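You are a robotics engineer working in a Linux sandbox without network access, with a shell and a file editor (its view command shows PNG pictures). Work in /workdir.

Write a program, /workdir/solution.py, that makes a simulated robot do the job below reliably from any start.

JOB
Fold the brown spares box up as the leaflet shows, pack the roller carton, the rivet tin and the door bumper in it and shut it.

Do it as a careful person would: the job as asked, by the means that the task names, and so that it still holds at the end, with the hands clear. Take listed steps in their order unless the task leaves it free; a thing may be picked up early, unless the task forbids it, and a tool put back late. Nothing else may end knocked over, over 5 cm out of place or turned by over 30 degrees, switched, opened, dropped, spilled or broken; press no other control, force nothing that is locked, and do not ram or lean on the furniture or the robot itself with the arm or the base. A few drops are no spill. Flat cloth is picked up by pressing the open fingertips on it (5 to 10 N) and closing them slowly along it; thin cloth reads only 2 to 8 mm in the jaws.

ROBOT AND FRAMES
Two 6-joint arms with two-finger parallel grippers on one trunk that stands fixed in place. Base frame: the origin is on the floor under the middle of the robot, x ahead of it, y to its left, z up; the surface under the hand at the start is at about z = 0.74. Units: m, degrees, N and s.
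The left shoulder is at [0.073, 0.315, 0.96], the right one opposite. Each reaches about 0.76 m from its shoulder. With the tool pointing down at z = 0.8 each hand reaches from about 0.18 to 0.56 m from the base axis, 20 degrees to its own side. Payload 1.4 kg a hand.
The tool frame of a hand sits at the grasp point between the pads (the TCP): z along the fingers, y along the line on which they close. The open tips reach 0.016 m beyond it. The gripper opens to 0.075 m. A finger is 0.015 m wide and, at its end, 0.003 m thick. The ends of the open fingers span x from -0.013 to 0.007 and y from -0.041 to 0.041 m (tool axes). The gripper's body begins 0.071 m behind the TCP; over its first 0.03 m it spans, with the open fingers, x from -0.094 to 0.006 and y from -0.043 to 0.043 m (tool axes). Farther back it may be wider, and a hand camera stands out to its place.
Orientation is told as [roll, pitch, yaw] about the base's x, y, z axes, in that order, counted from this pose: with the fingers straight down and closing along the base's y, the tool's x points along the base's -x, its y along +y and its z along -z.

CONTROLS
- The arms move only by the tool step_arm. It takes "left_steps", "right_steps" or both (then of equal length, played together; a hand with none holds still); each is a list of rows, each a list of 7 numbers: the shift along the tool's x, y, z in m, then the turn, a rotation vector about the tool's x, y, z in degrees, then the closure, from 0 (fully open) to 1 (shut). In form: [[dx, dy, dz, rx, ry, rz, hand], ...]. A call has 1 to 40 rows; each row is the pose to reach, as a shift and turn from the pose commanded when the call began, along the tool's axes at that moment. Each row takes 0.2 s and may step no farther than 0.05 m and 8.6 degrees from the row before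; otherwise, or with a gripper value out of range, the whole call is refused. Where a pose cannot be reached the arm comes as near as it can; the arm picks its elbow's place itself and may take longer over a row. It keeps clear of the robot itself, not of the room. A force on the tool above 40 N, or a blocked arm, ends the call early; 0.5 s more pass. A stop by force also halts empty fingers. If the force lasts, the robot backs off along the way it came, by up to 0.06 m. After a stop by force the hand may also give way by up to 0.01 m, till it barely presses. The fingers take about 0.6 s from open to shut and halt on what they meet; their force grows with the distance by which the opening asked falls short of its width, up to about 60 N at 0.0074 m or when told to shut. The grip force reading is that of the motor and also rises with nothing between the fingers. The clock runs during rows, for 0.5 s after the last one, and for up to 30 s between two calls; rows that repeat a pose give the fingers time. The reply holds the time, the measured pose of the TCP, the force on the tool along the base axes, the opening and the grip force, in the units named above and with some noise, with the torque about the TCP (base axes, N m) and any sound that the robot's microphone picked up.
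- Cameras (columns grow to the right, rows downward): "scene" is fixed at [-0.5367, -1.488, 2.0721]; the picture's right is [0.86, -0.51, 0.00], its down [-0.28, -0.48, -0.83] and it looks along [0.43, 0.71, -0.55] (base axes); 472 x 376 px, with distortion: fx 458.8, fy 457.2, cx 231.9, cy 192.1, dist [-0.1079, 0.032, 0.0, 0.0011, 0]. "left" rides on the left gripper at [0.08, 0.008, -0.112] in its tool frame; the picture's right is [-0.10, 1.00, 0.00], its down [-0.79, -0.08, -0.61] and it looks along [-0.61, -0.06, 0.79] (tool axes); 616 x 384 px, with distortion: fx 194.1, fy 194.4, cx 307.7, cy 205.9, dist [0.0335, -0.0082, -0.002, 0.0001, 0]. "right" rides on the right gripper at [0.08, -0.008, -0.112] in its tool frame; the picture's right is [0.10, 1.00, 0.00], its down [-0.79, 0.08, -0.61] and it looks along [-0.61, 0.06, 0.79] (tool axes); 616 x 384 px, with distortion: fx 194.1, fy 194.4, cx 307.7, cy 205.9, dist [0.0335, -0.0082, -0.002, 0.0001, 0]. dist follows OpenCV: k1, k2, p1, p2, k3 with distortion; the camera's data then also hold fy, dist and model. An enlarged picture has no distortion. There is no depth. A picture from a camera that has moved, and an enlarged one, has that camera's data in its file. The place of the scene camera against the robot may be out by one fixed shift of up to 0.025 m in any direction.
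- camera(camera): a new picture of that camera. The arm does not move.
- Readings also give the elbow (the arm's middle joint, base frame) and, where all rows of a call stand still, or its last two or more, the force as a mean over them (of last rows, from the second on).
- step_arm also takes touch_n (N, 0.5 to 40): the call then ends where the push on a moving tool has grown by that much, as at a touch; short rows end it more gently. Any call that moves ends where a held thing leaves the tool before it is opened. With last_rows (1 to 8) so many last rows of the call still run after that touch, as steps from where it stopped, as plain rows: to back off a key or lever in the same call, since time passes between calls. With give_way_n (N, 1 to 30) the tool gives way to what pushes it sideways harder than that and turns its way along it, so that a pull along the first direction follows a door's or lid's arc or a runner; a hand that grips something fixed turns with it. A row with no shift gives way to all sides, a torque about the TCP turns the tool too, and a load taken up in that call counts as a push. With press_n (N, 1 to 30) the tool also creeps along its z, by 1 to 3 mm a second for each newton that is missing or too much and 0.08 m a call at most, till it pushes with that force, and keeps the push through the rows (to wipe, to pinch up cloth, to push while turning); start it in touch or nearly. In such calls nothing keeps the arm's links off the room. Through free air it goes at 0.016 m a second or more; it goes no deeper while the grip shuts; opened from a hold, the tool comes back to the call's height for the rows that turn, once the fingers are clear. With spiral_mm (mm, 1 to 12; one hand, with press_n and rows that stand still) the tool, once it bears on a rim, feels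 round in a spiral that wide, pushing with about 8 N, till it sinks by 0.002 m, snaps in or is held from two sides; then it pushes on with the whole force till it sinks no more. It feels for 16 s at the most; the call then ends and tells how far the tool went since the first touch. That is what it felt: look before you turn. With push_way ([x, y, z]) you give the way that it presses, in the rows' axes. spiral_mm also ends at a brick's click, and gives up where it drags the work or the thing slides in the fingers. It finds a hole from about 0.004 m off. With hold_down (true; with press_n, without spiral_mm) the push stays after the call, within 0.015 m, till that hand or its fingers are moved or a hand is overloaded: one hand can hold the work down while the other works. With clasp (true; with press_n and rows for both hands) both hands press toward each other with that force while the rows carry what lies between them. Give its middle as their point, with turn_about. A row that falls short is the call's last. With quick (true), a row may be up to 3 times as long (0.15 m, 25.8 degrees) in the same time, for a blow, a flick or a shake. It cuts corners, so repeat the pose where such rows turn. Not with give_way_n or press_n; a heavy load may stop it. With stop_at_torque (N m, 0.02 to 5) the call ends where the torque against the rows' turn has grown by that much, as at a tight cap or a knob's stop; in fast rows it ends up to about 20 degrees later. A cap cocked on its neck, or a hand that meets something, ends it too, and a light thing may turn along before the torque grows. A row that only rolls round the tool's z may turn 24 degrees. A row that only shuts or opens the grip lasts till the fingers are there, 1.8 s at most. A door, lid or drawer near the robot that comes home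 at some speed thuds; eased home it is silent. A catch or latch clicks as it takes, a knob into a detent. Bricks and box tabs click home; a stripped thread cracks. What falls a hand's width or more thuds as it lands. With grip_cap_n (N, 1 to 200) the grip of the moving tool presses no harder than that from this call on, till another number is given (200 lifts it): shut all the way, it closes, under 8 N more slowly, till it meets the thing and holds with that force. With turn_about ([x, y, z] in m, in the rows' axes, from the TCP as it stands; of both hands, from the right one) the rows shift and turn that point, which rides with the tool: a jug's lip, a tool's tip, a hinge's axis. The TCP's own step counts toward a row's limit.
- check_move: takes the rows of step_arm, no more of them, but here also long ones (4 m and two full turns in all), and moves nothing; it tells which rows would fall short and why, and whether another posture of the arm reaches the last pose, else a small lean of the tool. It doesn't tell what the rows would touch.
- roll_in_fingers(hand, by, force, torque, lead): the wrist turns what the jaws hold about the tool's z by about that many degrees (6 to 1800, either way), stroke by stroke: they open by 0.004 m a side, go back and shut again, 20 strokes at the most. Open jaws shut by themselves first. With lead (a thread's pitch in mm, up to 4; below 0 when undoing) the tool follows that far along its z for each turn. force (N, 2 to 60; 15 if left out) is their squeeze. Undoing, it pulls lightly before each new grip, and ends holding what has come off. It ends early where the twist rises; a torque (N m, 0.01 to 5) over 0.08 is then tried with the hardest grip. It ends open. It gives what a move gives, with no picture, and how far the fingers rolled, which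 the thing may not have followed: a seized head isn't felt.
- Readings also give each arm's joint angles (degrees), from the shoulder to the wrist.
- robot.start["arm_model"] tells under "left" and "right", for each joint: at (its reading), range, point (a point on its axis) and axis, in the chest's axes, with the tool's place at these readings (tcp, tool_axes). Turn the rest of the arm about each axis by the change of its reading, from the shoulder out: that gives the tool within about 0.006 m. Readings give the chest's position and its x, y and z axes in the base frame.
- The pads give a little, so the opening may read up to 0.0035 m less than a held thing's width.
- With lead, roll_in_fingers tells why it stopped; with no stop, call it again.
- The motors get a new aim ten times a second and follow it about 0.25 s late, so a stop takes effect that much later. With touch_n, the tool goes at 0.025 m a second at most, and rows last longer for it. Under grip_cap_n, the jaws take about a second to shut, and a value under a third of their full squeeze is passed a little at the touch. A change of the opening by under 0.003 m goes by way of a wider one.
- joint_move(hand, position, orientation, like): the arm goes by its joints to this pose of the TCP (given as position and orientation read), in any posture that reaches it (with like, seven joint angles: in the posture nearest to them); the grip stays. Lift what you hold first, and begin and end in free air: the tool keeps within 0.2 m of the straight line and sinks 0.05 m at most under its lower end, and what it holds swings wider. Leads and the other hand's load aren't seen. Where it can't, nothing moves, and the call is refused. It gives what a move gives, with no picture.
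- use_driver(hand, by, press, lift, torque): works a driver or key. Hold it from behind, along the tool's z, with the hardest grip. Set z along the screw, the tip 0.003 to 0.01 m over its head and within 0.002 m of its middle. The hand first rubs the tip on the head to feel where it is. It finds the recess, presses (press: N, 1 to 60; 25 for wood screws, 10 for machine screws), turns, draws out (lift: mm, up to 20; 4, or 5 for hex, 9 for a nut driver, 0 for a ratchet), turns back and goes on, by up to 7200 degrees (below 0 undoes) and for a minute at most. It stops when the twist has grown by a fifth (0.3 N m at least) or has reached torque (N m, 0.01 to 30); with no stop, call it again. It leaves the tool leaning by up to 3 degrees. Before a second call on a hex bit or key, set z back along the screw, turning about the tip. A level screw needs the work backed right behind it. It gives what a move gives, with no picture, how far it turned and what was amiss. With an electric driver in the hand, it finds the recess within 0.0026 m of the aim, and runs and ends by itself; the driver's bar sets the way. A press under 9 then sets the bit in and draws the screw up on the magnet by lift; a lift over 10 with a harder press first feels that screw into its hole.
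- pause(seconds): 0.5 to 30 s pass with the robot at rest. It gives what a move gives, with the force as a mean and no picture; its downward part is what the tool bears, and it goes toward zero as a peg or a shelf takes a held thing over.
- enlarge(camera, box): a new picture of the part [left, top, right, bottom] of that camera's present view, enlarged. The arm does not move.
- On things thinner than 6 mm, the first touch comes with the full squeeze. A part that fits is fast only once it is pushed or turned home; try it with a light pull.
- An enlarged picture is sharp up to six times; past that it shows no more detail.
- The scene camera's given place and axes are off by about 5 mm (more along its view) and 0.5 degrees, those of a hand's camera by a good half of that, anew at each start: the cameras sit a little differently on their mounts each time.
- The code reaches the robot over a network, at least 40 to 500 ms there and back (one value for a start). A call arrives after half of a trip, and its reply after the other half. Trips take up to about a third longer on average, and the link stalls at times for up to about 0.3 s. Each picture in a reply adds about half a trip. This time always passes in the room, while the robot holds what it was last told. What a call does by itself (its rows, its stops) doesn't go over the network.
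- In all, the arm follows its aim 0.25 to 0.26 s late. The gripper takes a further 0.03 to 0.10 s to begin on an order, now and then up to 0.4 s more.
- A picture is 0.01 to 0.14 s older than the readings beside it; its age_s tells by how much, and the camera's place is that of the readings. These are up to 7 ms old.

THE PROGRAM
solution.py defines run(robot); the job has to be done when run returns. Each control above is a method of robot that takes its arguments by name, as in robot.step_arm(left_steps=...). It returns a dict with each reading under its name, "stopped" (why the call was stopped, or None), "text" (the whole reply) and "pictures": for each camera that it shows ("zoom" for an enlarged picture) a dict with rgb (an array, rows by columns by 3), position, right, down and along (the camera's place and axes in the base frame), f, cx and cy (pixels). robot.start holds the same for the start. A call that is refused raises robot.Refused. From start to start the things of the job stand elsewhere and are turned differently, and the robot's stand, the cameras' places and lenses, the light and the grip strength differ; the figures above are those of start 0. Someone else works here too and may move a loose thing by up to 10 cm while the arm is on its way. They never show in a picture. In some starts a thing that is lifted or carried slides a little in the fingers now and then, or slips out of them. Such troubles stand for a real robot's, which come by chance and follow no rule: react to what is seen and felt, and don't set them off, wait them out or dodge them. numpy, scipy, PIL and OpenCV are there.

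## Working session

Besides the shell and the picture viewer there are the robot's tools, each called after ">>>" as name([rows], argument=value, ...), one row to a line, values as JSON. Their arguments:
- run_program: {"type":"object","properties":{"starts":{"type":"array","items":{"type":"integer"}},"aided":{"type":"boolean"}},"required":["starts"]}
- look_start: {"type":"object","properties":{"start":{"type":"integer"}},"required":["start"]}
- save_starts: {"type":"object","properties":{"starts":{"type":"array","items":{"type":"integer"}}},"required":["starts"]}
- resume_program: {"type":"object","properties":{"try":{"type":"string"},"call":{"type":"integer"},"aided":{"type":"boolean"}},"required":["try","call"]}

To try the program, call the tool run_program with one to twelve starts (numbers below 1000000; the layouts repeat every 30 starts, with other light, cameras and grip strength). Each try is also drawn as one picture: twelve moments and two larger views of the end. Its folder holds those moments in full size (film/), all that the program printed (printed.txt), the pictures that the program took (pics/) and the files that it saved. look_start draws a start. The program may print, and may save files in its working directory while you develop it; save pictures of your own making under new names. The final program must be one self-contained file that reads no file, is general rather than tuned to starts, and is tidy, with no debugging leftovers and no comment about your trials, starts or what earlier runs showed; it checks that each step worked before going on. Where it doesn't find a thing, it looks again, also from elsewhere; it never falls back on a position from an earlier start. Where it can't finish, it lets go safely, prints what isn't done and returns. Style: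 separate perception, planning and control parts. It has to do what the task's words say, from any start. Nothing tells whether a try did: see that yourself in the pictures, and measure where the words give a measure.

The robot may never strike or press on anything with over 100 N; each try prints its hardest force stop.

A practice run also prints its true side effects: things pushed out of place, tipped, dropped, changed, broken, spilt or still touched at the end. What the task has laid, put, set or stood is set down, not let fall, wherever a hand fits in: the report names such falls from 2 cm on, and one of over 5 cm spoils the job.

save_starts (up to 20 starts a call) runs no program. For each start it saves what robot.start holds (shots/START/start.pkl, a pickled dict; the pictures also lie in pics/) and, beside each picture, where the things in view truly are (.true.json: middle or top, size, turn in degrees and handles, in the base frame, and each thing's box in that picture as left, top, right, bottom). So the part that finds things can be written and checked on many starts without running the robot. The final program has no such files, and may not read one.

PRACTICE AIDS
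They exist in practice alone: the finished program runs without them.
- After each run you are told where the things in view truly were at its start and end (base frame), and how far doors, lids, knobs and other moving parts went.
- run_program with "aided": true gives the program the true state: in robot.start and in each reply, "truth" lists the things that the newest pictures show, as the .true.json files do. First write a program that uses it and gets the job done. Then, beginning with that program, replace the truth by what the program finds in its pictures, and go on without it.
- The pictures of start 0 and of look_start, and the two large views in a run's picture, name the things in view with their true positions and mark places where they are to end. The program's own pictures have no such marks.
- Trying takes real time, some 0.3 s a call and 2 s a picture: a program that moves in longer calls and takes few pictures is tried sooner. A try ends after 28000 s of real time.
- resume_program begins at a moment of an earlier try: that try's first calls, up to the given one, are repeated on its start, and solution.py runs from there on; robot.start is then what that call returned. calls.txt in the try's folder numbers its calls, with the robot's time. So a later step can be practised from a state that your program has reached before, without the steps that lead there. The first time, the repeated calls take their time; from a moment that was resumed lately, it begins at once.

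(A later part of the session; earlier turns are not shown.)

>>> run_program(starts=[24,14], aided=true)

```text
start 24: the program ran to its end; ended at 423 s after 161 calls; force stops 0; side effects: none; picture: runs/059_start24/film.png
truly, at the start (base frame, m): brown spares box middle [0.443, 0.001, 0.741], turned -176.0 degrees; roller carton middle [0.434, 0.289, 0.751], turned -118.0 degrees; brown spares box inside top [0.443, 0.0, 0.743], turned -176.0 degrees; rivet tin middle [0.554, 0.323, 0.75], turned -109.0 degrees; door bumper middle [0.408, -0.417, 0.75], turned 85.0 degrees; brown spares box right front ear middle [0.319, 0.096, 0.741], turned to -0.0 degrees (shut 90.0, open 0.0); brown spares box wall top middle [0.435, 0.134, 0.741], turned to -0.0 degrees (shut 90.0, open 0.0); brown spares box inner wall middle [0.433, 0.164, 0.741], turned to -0.0 degrees (shut 90.0, open 0.0); brown spares box front wall middle [0.437, 0.104, 0.741], turned to -0.0 degrees (shut 90.0, open 0.0); brown spares box right side middle [0.325, -0.006, 0.741], turned to 0.0 degrees (shut 90.0, open 0.0); brown spares box right back ear middle [0.332, -0.109, 0.741], turned to 0.0 degrees (shut 90.0, open 0.0); brown spares box right lid wing middle [0.35, -0.21, 0.741], turned to 0.0 degrees (shut 90.0, open 0.0); brown spares box back wall middle [0.45, -0.102, 0.741], turned to -0.0 degrees (shut 90.0, open 0.0); brown spares box left front ear middle [0.554, 0.111, 0.741], turned to -0.0 degrees (shut 90.0, open 0.0); brown spares box lid middle [0.457, -0.2, 0.741], turned to 0.0 degrees (shut 90.0, open 0.0); brown spares box left side middle [0.561, 0.009, 0.741], turned to 0.0 degrees (shut 90.0, open 0.0)
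truly, at the end (base frame, m): brown spares box middle [0.383, -0.026, 0.741], turned 177.0 degrees; roller carton middle [0.434, 0.289, 0.751], turned -118.0 degrees; brown spares box inside top [0.383, -0.028, 0.743], turned 177.0 degrees; rivet tin middle [0.554, 0.323, 0.75], turned -109.0 degrees; door bumper middle [0.374, 0.385, 0.75], turned -1.0 degrees; brown spares box lid flap middle [0.366, -0.321, 0.742], turned to 0.1 degrees (shut 90.0, open 0.0); brown spares box lid middle [0.372, -0.227, 0.742], turned to -0.1 degrees (shut 90.0, open 0.0); brown spares box right lid wing middle [0.264, -0.224, 0.742], turned to 0.1 degrees (shut 90.0, open 0.0); brown spares box left lid wing middle [0.479, -0.237, 0.742], turned to 0.1 degrees (shut 90.0, open 0.0); brown spares box inner wall middle [0.392, 0.135, 0.747], turned to 7.6 degrees (shut 90.0, open 0.0); brown spares box back wall middle [0.377, -0.129, 0.742], turned to 0.1 degrees (shut 90.0, open 0.0); brown spares box right back ear middle [0.26, -0.122, 0.747], turned to 0.1 degrees (shut 90.0, open 0.0); brown spares box left back ear middle [0.474, -0.134, 0.767], turned to -1.2 degrees (shut 90.0, open 0.0); brown spares box wall top middle [0.391, 0.107, 0.742], turned to 3.6 degrees (shut 90.0, open 0.0); brown spares box right front ear middle [0.272, 0.083, 0.747], turned to 0.1 degrees (shut 90.0, open 0.0); brown spares box front wall middle [0.389, 0.077, 0.742], turned to 0.2 degrees (shut 90.0, open 0.0)
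truly, parts that move: brown spares box right front ear turns from 90 (shut) to 0 (open) degrees: -0 at the start, -0 to 0.1 on the way, 0.1 at the end; brown spares box wall top turns from 90 (shut) to 0 (open) degrees: -0 at the start, -0 to 13.9 on the way, 3.6 at the end; brown spares box inner wall turns from 90 (shut) to 0 (open) degrees: -0 at the start, -0 to 25.8 on the way, 7.6 at the end; brown spares box front wall turns from 90 (shut) to 0 (open) degrees: -0 at the start, -0.3 to 0.3 on the way, 0.2 at the end; brown spares box right side turns from 90 (shut) to 0 (open) degrees: 0 at the start, 0 to 29.5 on the way, 11.5 at the end; brown spares box right back ear turns from 90 (shut) to 0 (open) degrees: 0 at the start, 0 to 0.1 on the way, 0.1 at the end; brown spares box right lid wing turns from 90 (shut) to 0 (open) degrees: 0 at the start, 0 to 0.1 on the way, 0.1 at the end; brown spares box back wall turns from 90 (shut) to 0 (open) degrees: -0 at the start, -0.1 to 0.2 on the way, 0.1 at the end
STOPPED at 6 fold the sides folding the side- did not work

start 14: the program ran to its end; ended at 213 s after 87 calls; force stops 0; side effects: none; picture: runs/059_start14/film.png
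truly, at the start (base frame, m): brown spares box middle [0.346, -0.064, 0.741], turned -168.0 degrees; roller carton middle [0.268, 0.272, 0.751], turned -161.0 degrees; brown spares box inside top [0.347, -0.065, 0.743], turned -168.0 degrees; rivet tin middle [0.545, 0.264, 0.75], turned -122.0 degrees; door bumper middle [0.304, -0.447, 0.75], turned -24.0 degrees; brown spares box back wall middle [0.367, -0.165, 0.741], turned to -0.0 degrees (shut 90.0, open 0.0); brown spares box lid middle [0.387, -0.261, 0.741], turned to 0.0 degrees (shut 90.0, open 0.0); brown spares box right back ear middle [0.252, -0.188, 0.741], turned to 0.0 degrees (shut 90.0, open 0.0); brown spares box left back ear middle [0.483, -0.14, 0.741], turned to 0.0 degrees (shut 90.0, open 0.0); brown spares box right lid wing middle [0.283, -0.286, 0.741], turned to 0.0 degrees (shut 90.0, open 0.0); brown spares box left lid wing middle [0.493, -0.242, 0.741], turned to 0.0 degrees (shut 90.0, open 0.0); brown spares box right side middle [0.231, -0.087, 0.741], turned to 0.0 degrees (shut 90.0, open 0.0); brown spares box left side middle [0.462, -0.04, 0.741], turned to 0.0 degrees (shut 90.0, open 0.0); leaflet middle [0.605, -0.095, 0.885], turned -91.0 degrees; brown spares box inner wall middle [0.314, 0.096, 0.741], turned to -0.0 degrees (shut 90.0, open 0.0); brown spares box wall top middle [0.32, 0.067, 0.741], turned to -0.0 degrees (shut 90.0, open 0.0)
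truly, at the end (base frame, m): brown spares box middle [0.336, -0.031, 0.741], turned -176.0 degrees; roller carton middle [0.268, 0.272, 0.751], turned -161.0 degrees; brown spares box inside top [0.336, -0.033, 0.743], turned -176.0 degrees; rivet tin middle [0.545, 0.264, 0.75], turned -122.0 degrees; door bumper middle [0.427, 0.306, 0.75], turned 2.0 degrees; brown spares box lid flap middle [0.357, -0.325, 0.742], turned to 0.2 degrees (shut 90.0, open 0.0); brown spares box lid middle [0.35, -0.232, 0.742], turned to -0.0 degrees (shut 90.0, open 0.0); brown spares box right lid wing middle [0.244, -0.243, 0.742], turned to 0.1 degrees (shut 90.0, open 0.0); brown spares box left lid wing middle [0.457, -0.228, 0.742], turned to 0.2 degrees (shut 90.0, open 0.0); brown spares box inner wall middle [0.324, 0.13, 0.747], turned to 10.2 degrees (shut 90.0, open 0.0); brown spares box back wall middle [0.343, -0.134, 0.742], turned to 0.0 degrees (shut 90.0, open 0.0); brown spares box right back ear middle [0.226, -0.142, 0.742], turned to 0.2 degrees (shut 90.0, open 0.0); brown spares box wall top middle [0.326, 0.102, 0.742], turned to 1.4 degrees (shut 90.0, open 0.0); brown spares box left back ear middle [0.461, -0.125, 0.742], turned to 0.2 degrees (shut 90.0, open 0.0); brown spares box front wall middle [0.329, 0.072, 0.742], turned to 0.0 degrees (shut 90.0, open 0.0); brown spares box left front ear middle [0.446, 0.079, 0.742], turned to 0.0 degrees (shut 90.0, open 0.0)
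truly, parts that move: brown spares box back wall turns from 90 (shut) to 0 (open) degrees: -0 at the start, -0 to 0.1 on the way, 0 at the end; brown spares box lid turns from 90 (shut) to 0 (open) degrees: 0 at the start, -0.1 to 0 on the way, -0 at the end; brown spares box right back ear turns from 90 (shut) to 0 (open) degrees: 0 at the start, 0 to 0.2 on the way, 0.2 at the end; brown spares box left back ear turns from 90 (shut) to 0 (open) degrees: 0 at the start, 0 to 0.2 on the way, 0.2 at the end; brown spares box right lid wing turns from 90 (shut) to 0 (open) degrees: 0 at the start, 0 to 0.1 on the way, 0.1 at the end; brown spares box left lid wing turns from 90 (shut) to 0 (open) degrees: 0 at the start, 0 to 0.2 on the way, 0.2 at the end; brown spares box right side turns from 90 (shut) to 0 (open) degrees: 0 at the start, 0 to 0.2 on the way, 0.2 at the end; brown spares box left side turns from 90 (shut) to 0 (open) degrees: 0 at the start, 0 to 0 on the way, 0 at the end
STOPPED at 3 lift the edges lifting the edge of the side- did not work
```

```bash
cd /workdir; cat > lg.sh <<'E'
#!/bin/bash
# compact log: lg.sh RUN [from-stage [to-stage]]
sed -n "/^## s${2:-[0-9]*} /,/^## s${3:-99} /p" /workdir/runs/$1/log.txt | sed -E 's/^ +//; s/^pic //; s/ d 0 0 0//; s/ cpu [0-9]+//; s/ the / /g; s/; the commanded.*//' | tr '\n' ';' | sed 's/;## /\n/g'; echo
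E
chmod +x lg.sh; ./lg.sh 059_start24
```

```text
## s0 call 0;0 l 0.93/294 d 9 3 -3;4 r 0.94/293 d 3 -3 0;8 r 0.96/273 d -2 -2 0;3 l 0.96/250 d -2 -3 1;0 r 0.93/269 d -1 1 -1;7 l 0.97/232 d 0 1 0;roller carton 431 287 ov 0.87 sh 0.87 err -3 -2 -2 z 0.751;rivet tin 549 324 ov 0.89 sh 0.89 err -5 1 0 z 0.75;door bumper 406 -418 ov 0.83 sh 0.77* err -2 -1 3 z 0.75;11 l 0.93/275 d 0 1 0;13 l 0.95/226;15 l 0.95/205 d -1 0 0;17 l 0.97/218 d 0 -1 0;19 l 0.88/179 d 0 -1 -1;22 r 0.93/275 d 0 -1 0;24 r 0.92/196 d 0 0 1;26 r 0.99/161 d -1 1 -1;28 r 0.95/182 d 1 -2 -1;30 r 0.93/146 d -1 2 0;38 r 0.98/275 d 1 -1 0;37 l 0.97/232 d -1 1 0;34 r 0.93/310 d 1 1 0;33 l 0.86/250 d 1 -1 0;fit True box 443 1 4 err -1 1 0.3 ;roller carton 435 286 ov 0.85 sh 0.85 err 1 -3 2 z 0.751;rivet tin 552 321 ov 0.89 sh 0.89 err -2 -2 0 z 0.75;door bumper 410 -418 ov 0.86 sh 0.57* err 2 -1 -1 z 0.75;room 135 780 640 -515 435 -316 145;gauge [-1.1  1.4  0. ] [0.  0.  0.3]
s1 call 38;# moving door bumper aside call 38 t 70;41 r 0.95/41 d -2 1 0;door bumper 410 -417 ov 0.89 sh 0.89 err 2 0 -1 z 0.75;46 r 0.94/254 d 1 0 -2;door bumper 395 1 ov 0.87 sh 0.86 err 3 -1 -1 z 0.753;# moving door bumper aside call 46 t 104;49 l 0.92/269 d 0 2 0;door bumper 396 0 ov 0.85 sh 0.85 err 4 -2 1 z 0.753;54 l 0.95/159 d 0 -2 0;door bumper 376 384 ov 0.89 sh 0.92* err 2 -1 1 z 0.75
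s2 call 54;# lifting edge of inner call 54 t 132;# sliding box call 54 t 132;57 l 0.90/227 d 2 1 0;58 r 0.85/222 d 2 0 0;63 l 0.89/227 d 1 -2 0;64 r 0.92/236 d -2 2 -1;fit True box 389 -23 2 err 0 0 0.0 ;67 l 0.92/142 d -1 -1 0;70 l 0.91/131 d 0 -2 -1
s3 call 70;# lifting edge of side- call 70 t 167;72 l 0.89/148 d 2 1 0;75 l 0.84/161 d 1 -1 0
s4 call 75;# lifting edge of side+ call 75 t 183;78 r 0.70/139 d 2 -2 1;# lifting edge of side+ call 80 t 203;82 r 0.69/141 d -5 2 -1;# lifting edge of side+ call 84 t 216;86 r 0.59/137 d -5 2 -1;# lifting edge of side+ call 88 t 229;# sliding box call 88 t 229;91 l 0.87/232 d -9 -3 1;92 r 0.92/230 d -5 -1 0;97 l 0.88/228 d 0 -1 0;98 r 0.91/232;fit True box 387 -24 -0 err -1 0 0.1 ;101 r 0.76/151 d 0 2 0;104 r 0.67/143 d -2 1 -1
s5 call 104;# folding side+ call 104 t 262;107 l 0.97/154 d 1 2 0;108 r 0.88/112 d 0 -1 0;114 l 0.97/143 d 0 -1 0;115 r 0.66/87 d 1 0 0;fit True box 384 -27 -3 err 2 2 0.4 side+=78/80
s6 call 115;# folding side- call 115 t 293;118 r 0.93/158 d -1 1 -1;119 l 0.88/138 d 1 -1 1;125 l 0.81/137 d -11 -30 -2;126 r 0.78/162 d -15 14 0;fit True box 384 -27 -3 err -3 2 0.5 side-=42/12;# folding side- call 126 t 328;129 r 0.86/159 d -1 0 0;130 l 0.69/176 d 0 1 1;136 l 0.67/146 d -10 -23 -1;137 r 0.79/159 d -11 10 0;fit True box 383 -27 -3 err -4 1 1.0 side-=48/12;# folding side- call 137 t 356;139 r 0.91/159 d -1 0 0;140 l 0.72/179 d -1 0 1;146 l 0.63/145 d -9 -23 -1;147 r 0.88/161 d -10 10 0;fit True box 383 -26 -3 err -5 1 1.0 side-=48/12;# folding side- call 147 t 382;149 r 0.88/161;150 l 0.70/175 d 0 0 1;156 l 0.62/146 d -10 -24 -1;157 r 0.88/161 d -10 11 0;fit True box 383 -26 -3 err -5 1 1.2 side-=48/12;!! STOPPED at 6 fold sides folding side- did not work;
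```

```bash
cd /workdir && python -c "
from dev import *;print(CREASES)"; awk '$1>=68&&$1<=125' runs/059_start24/trace.txt | cut -c1-150; ./lg.sh 059_start14 | cut -c1-1500 | tail -2; grep -E "room|gauge" runs/059_start14/log.txt;  awk '$1>=66&&$1<=80' runs/059_start14/trace.txt | cut -c1-150
```

```text
['front', 'top', 'inner', 'back', 'lid', 'flap', 'side+', 'front ear+', 'back ear+', 'wing+', 'side-', 'front ear-', 'back ear-', 'wing-']
68 l -2 148 15 op 53 | box 389 -21 2 err 1 -2 0.0 | 0 14 26 0 0 0 0 0 0 0 0 0 0 0 
69 l 0 158 57 op 70 | box 389 -20 2 err 1 -2 -0.0 | 0 4 8 0 0 0 0 0 0 0 0 0 0 0 
71 l -114 30 31 op 75 | box 389 -20 2 err 1 -1 0.1 | 0 4 8 0 0 0 0 0 0 0 0 0 0 0 
73 l -106 33 10 op 63 | box 388 -20 2 err 1 -1 0.0 | 0 4 8 0 0 0 0 0 0 0 30 0 0 0 
74 l -114 31 55 op 75 | box 387 -21 2 err 1 -1 -0.2 | 0 4 8 0 0 0 0 0 0 0 10 0 0 0 
76 l -47 318 221 op 75 | box 387 -20 2 err 1 0 -0.1 | 0 4 8 0 0 0 0 0 0 0 10 0 0 0 
77 r 114 -31 31 op 75 | box 388 -21 2 err 1 0 -0.1 | 0 4 8 0 0 0 0 0 0 0 10 0 0 0 
79 r 76 -34 0 op 1 | box 392 -20 2 err -4 0 0.3 | 0 4 8 0 0 0 0 0 0 0 10 0 0 0 
80 r 108 -31 55 op 75 | box 392 -20 2 err -4 0 0.3 | 0 4 8 0 0 0 0 0 0 0 10 0 0 0 
81 r 110 -29 33 op 75 | box 392 -20 2 err -4 0 0.3 | 0 4 8 0 0 0 0 0 0 0 10 0 0 0 
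83 r 72 -33 -1 op 0 | box 398 -20 1 err -7 0 0.4 | 0 4 8 0 0 0 0 0 0 0 11 0 0 0 
84 r 108 -30 54 op 75 | box 398 -20 1 err -7 0 0.4 | 0 4 8 0 0 0 0 0 0 0 11 0 0 0 
85 r 108 -29 33 op 75 | box 398 -20 1 err -7 0 0.4 | 0 4 8 0 0 0 0 0 0 0 11 0 0 0 
87 r 70 -34 -2 op 0 | box 403 -20 1 err -9 -1 0.5 | 0 4 8 0 0 0 0 0 0 0 11 0 0 0 
88 r 107 -30 55 op 75 | box 403 -20 1 err -8 -1 0.4 | 0 4 8 0 0 0 0 0 0 0 11 0 0 0 
89 r -8 -195 73 op 42 | box 403 -20 1 err -8 -1 0.4 | 0 4 8 0 0 0 0 0 0 0 11 0 0 0 
90 l -9 93 74 op 39 | box 403 -20 1 err -8 -1 0.4 | 0 4 8 0 0 0 0 0 0 0 11 0 0 0 
93 l -6 96 3 op 0 | r -4 -195 3 op 0 | box 403 -20 1 err -2 1 0.2 | 0 4 8 0 0 0 0 0 0 0 11 0 0 0 
94 l -8 94 4 op 0 | r -6 -197 4 op 0 | box 399 -21 1 err 1 2 0.6 | 0 4 8 0 0 0 0 0 0 0 11 0 0 0 
95 l -8 94 4 op 0 | r -12 -197 5 op 0 | box 387 -24 -0 err 9 1 1.1 | 0 4 8 0 0 0 0 0 0 0 11 0 0 0 
96 l -6 95 73 op 0 | r -9 -197 76 op 0 | box 387 -24 -0 err -5 -2 -0.8 | 0 4 8 0 0 0 0 0 0 0 11 0 0 0 
99 l -58 318 220 op 75 | box 387 -24 -0 err -1 0 0.1 | 0 4 8 0 0 0 0 0 0 0 11 0 0 0 
100 r 113 -30 32 op 75 | box 387 -24 -0 err -1 0 0.1 | 0 4 8 0 0 0 0 0 0 0 11 0 0 0 
102 r 100 -32 9 op 64 | box 389 -24 -0 err -1 0 0.2 | 0 4 8 0 0 0 29 0 0 0 11 0 0 0 
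103 r 112 -31 55 op 75 | box 389 -24 -0 err -1 0 0.2 | 0 4 8 0 0 0 10 0 0 0 11 0 0 0 
105 l -32 64 73 op 15 | box 389 -24 -0 err 0 0 0.0 | 0 4 8 0 0 0 10 0 0 0 11 0 0 0 
106 r 169 -16 38 op 42 | box 389 -24 -0 err 0 0 0.0 | 0 4 8 0 0 0 10 0 0 0 11 0 0 0 
109 l -36 68 -1 op 0 | box 389 -24 -0 err 1 -1 0.2 | 0 4 8 0 0 0 10 0 0 0 11 0 0 0 
110 l -34 68 -1 op 0 | r 67 -15 33 op 0 | box 384 -27 -3 err 5 2 3.1 | 0 4 8 0 0 0 135 -1 -1 0 11 0 0 0 
111 r 67 -15 33 op 0 | box 384 -27 -3 err 6 2 3.0 | 0 4 8 0 0 0 135 -2 -2 0 11 0 0 0 
112 r 67 -15 32 op 0 | box 384 -27 -3 err 6 2 3.0 | 0 4 8 0 0 0 135 -2 -2 0 11 0 0 0 
113 l -30 66 72 op 0 | r 123 -7 88 op 0 | box 384 -27 -3 err 6 2 3.0 | 0 4 8 0 0 0 80 -1 -1 0 11 0 0 0 
116 l -166 16 39 op 0 | box 384 -27 -3 err 2 2 0.3 | 0 4 8 0 0 0 80 -1 -1 0 11 0 0 0 
117 r 33 -53 73 op 0 | box 384 -27 -3 err 2 2 0.3 | 0 4 8 0 0 0 80 -1 -1 0 11 0 0 0 
120 r 30 -58 0 op 0 | box 384 -27 -3 err 1 1 -0.1 | 0 4 8 0 0 0 80 -1 -1 0 11 0 0 0 
121 l -46 20 27 op 0 | r 29 -57 0 op 0 | box 384 -27 -3 err 1 1 -0.0 | 0 4 8 0 0 0 80 -1 -1 0 12 0 0 0 
122 l -49 20 27 op 0 | box 384 -27 -3 err 1 1 -0.0 | 0 4 8 0 0 0 80 -1 -1 0 12 0 0 0 
123 l -54 19 29 op 0 | box 384 -27 -3 err 1 1 -0.0 | 0 4 8 0 0 0 80 -1 -1 0 12 0 0 0 
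124 l -115 18 89 op 0 | r 30 -54 72 op 0 | box 384 -27 -3 err 1 1 -0.1 | 0 4 8 0 0 0 80 -1 -1 0 12 0 0 0 
s2 call 53;# lifting edge of inner call 53 t 119;# sliding box call 53 t 119;56 l 0.90/234 d 1 -1 0;57 r 0.90/220 d 0 0 1;62 l 0.89/238 d 1 -2 0;63 r 0.93/237 d 1 1 -1;fit True box 351 -25 3 err 1 1 -0.0 ;66 l 0.91/144 d -1 0 0;69 l 0.93/136 d 0 -2 0
s3 call 69;# lifting edge of side- call 69 t 152;71 l 0.89/148 d 2 1 0;# lifting edge of side- call 73 t 167;75 l 0.72/147 d 3 1 -1;# lifting edge of side- call 77 t 181;79 l 0.86/147 d 5 2 0;# lifting edge of side- call 81 t 195;83 l 0.85/149 d 2 1 0;!! STOPPED at 3 lift edges lifting edge of side- did not work;
room 165 675 520 -575 380 -359 120
gauge [-14.4  -7.7   0. ] [ 0.  0. -1.]
67 l -1 150 15 op 52 | box 351 -22 3 err 1 -2 -0.0 | 0 9 30 0 0 0 0 0 0 0 0 0 0 0 
68 l 1 159 58 op 70 | box 350 -22 3 err 1 -2 -0.0 | 0 1 10 0 0 0 0 0 0 0 0 0 0 0 
70 l -114 32 30 op 75 | box 350 -22 3 err 2 -1 0.1 | 0 1 10 0 0 0 0 0 0 0 0 0 0 0 
72 l -78 42 1 op 0 | box 346 -25 3 err 5 2 -0.4 | 0 1 10 0 0 0 0 0 0 0 0 0 0 0 
73 l -109 34 56 op 75 | box 346 -25 3 err 6 2 -0.5 | 0 1 10 0 0 0 0 0 0 0 0 0 0 0 
74 l -110 34 31 op 75 | box 346 -25 3 err 6 2 -0.5 | 0 1 10 0 0 0 0 0 0 0 0 0 0 0 
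76 l -77 45 0 op 0 | box 342 -28 3 err 7 4 -0.5 | 0 1 10 0 0 0 0 0 0 0 0 0 0 0 
77 l -109 35 56 op 75 | box 342 -28 3 err 7 4 -0.5 | 0 1 10 0 0 0 0 0 0 0 0 0 0 0 
78 l -108 36 31 op 75 | box 342 -28 3 err 7 4 -0.5 | 0 1 10 0 0 0 0 0 0 0 0 0 0 0 
80 l -76 46 0 op 0 | box 340 -29 4 err 6 4 -0.2 | 0 1 10 0 0 0 0 0 0 0 0 0 0 0 
```

```bash
cd /workdir && ls && wc -l src/*.py
```

```text
__pycache__
dev.py
dry.py
lg.sh
mont.py
old
pics
runs
shots
solution.py
src
start0
survey.py
t_lay.py
t_room.py
   172 src/a_geometry.py
   137 src/b_arm.py
   153 src/c_things.py
   172 src/c_vision.py
   350 src/c_world.py
   373 src/d_moves.py
   174 src/d_plan.py
   276 src/e_control.py
   447 src/f_task.py
  2254 total
```

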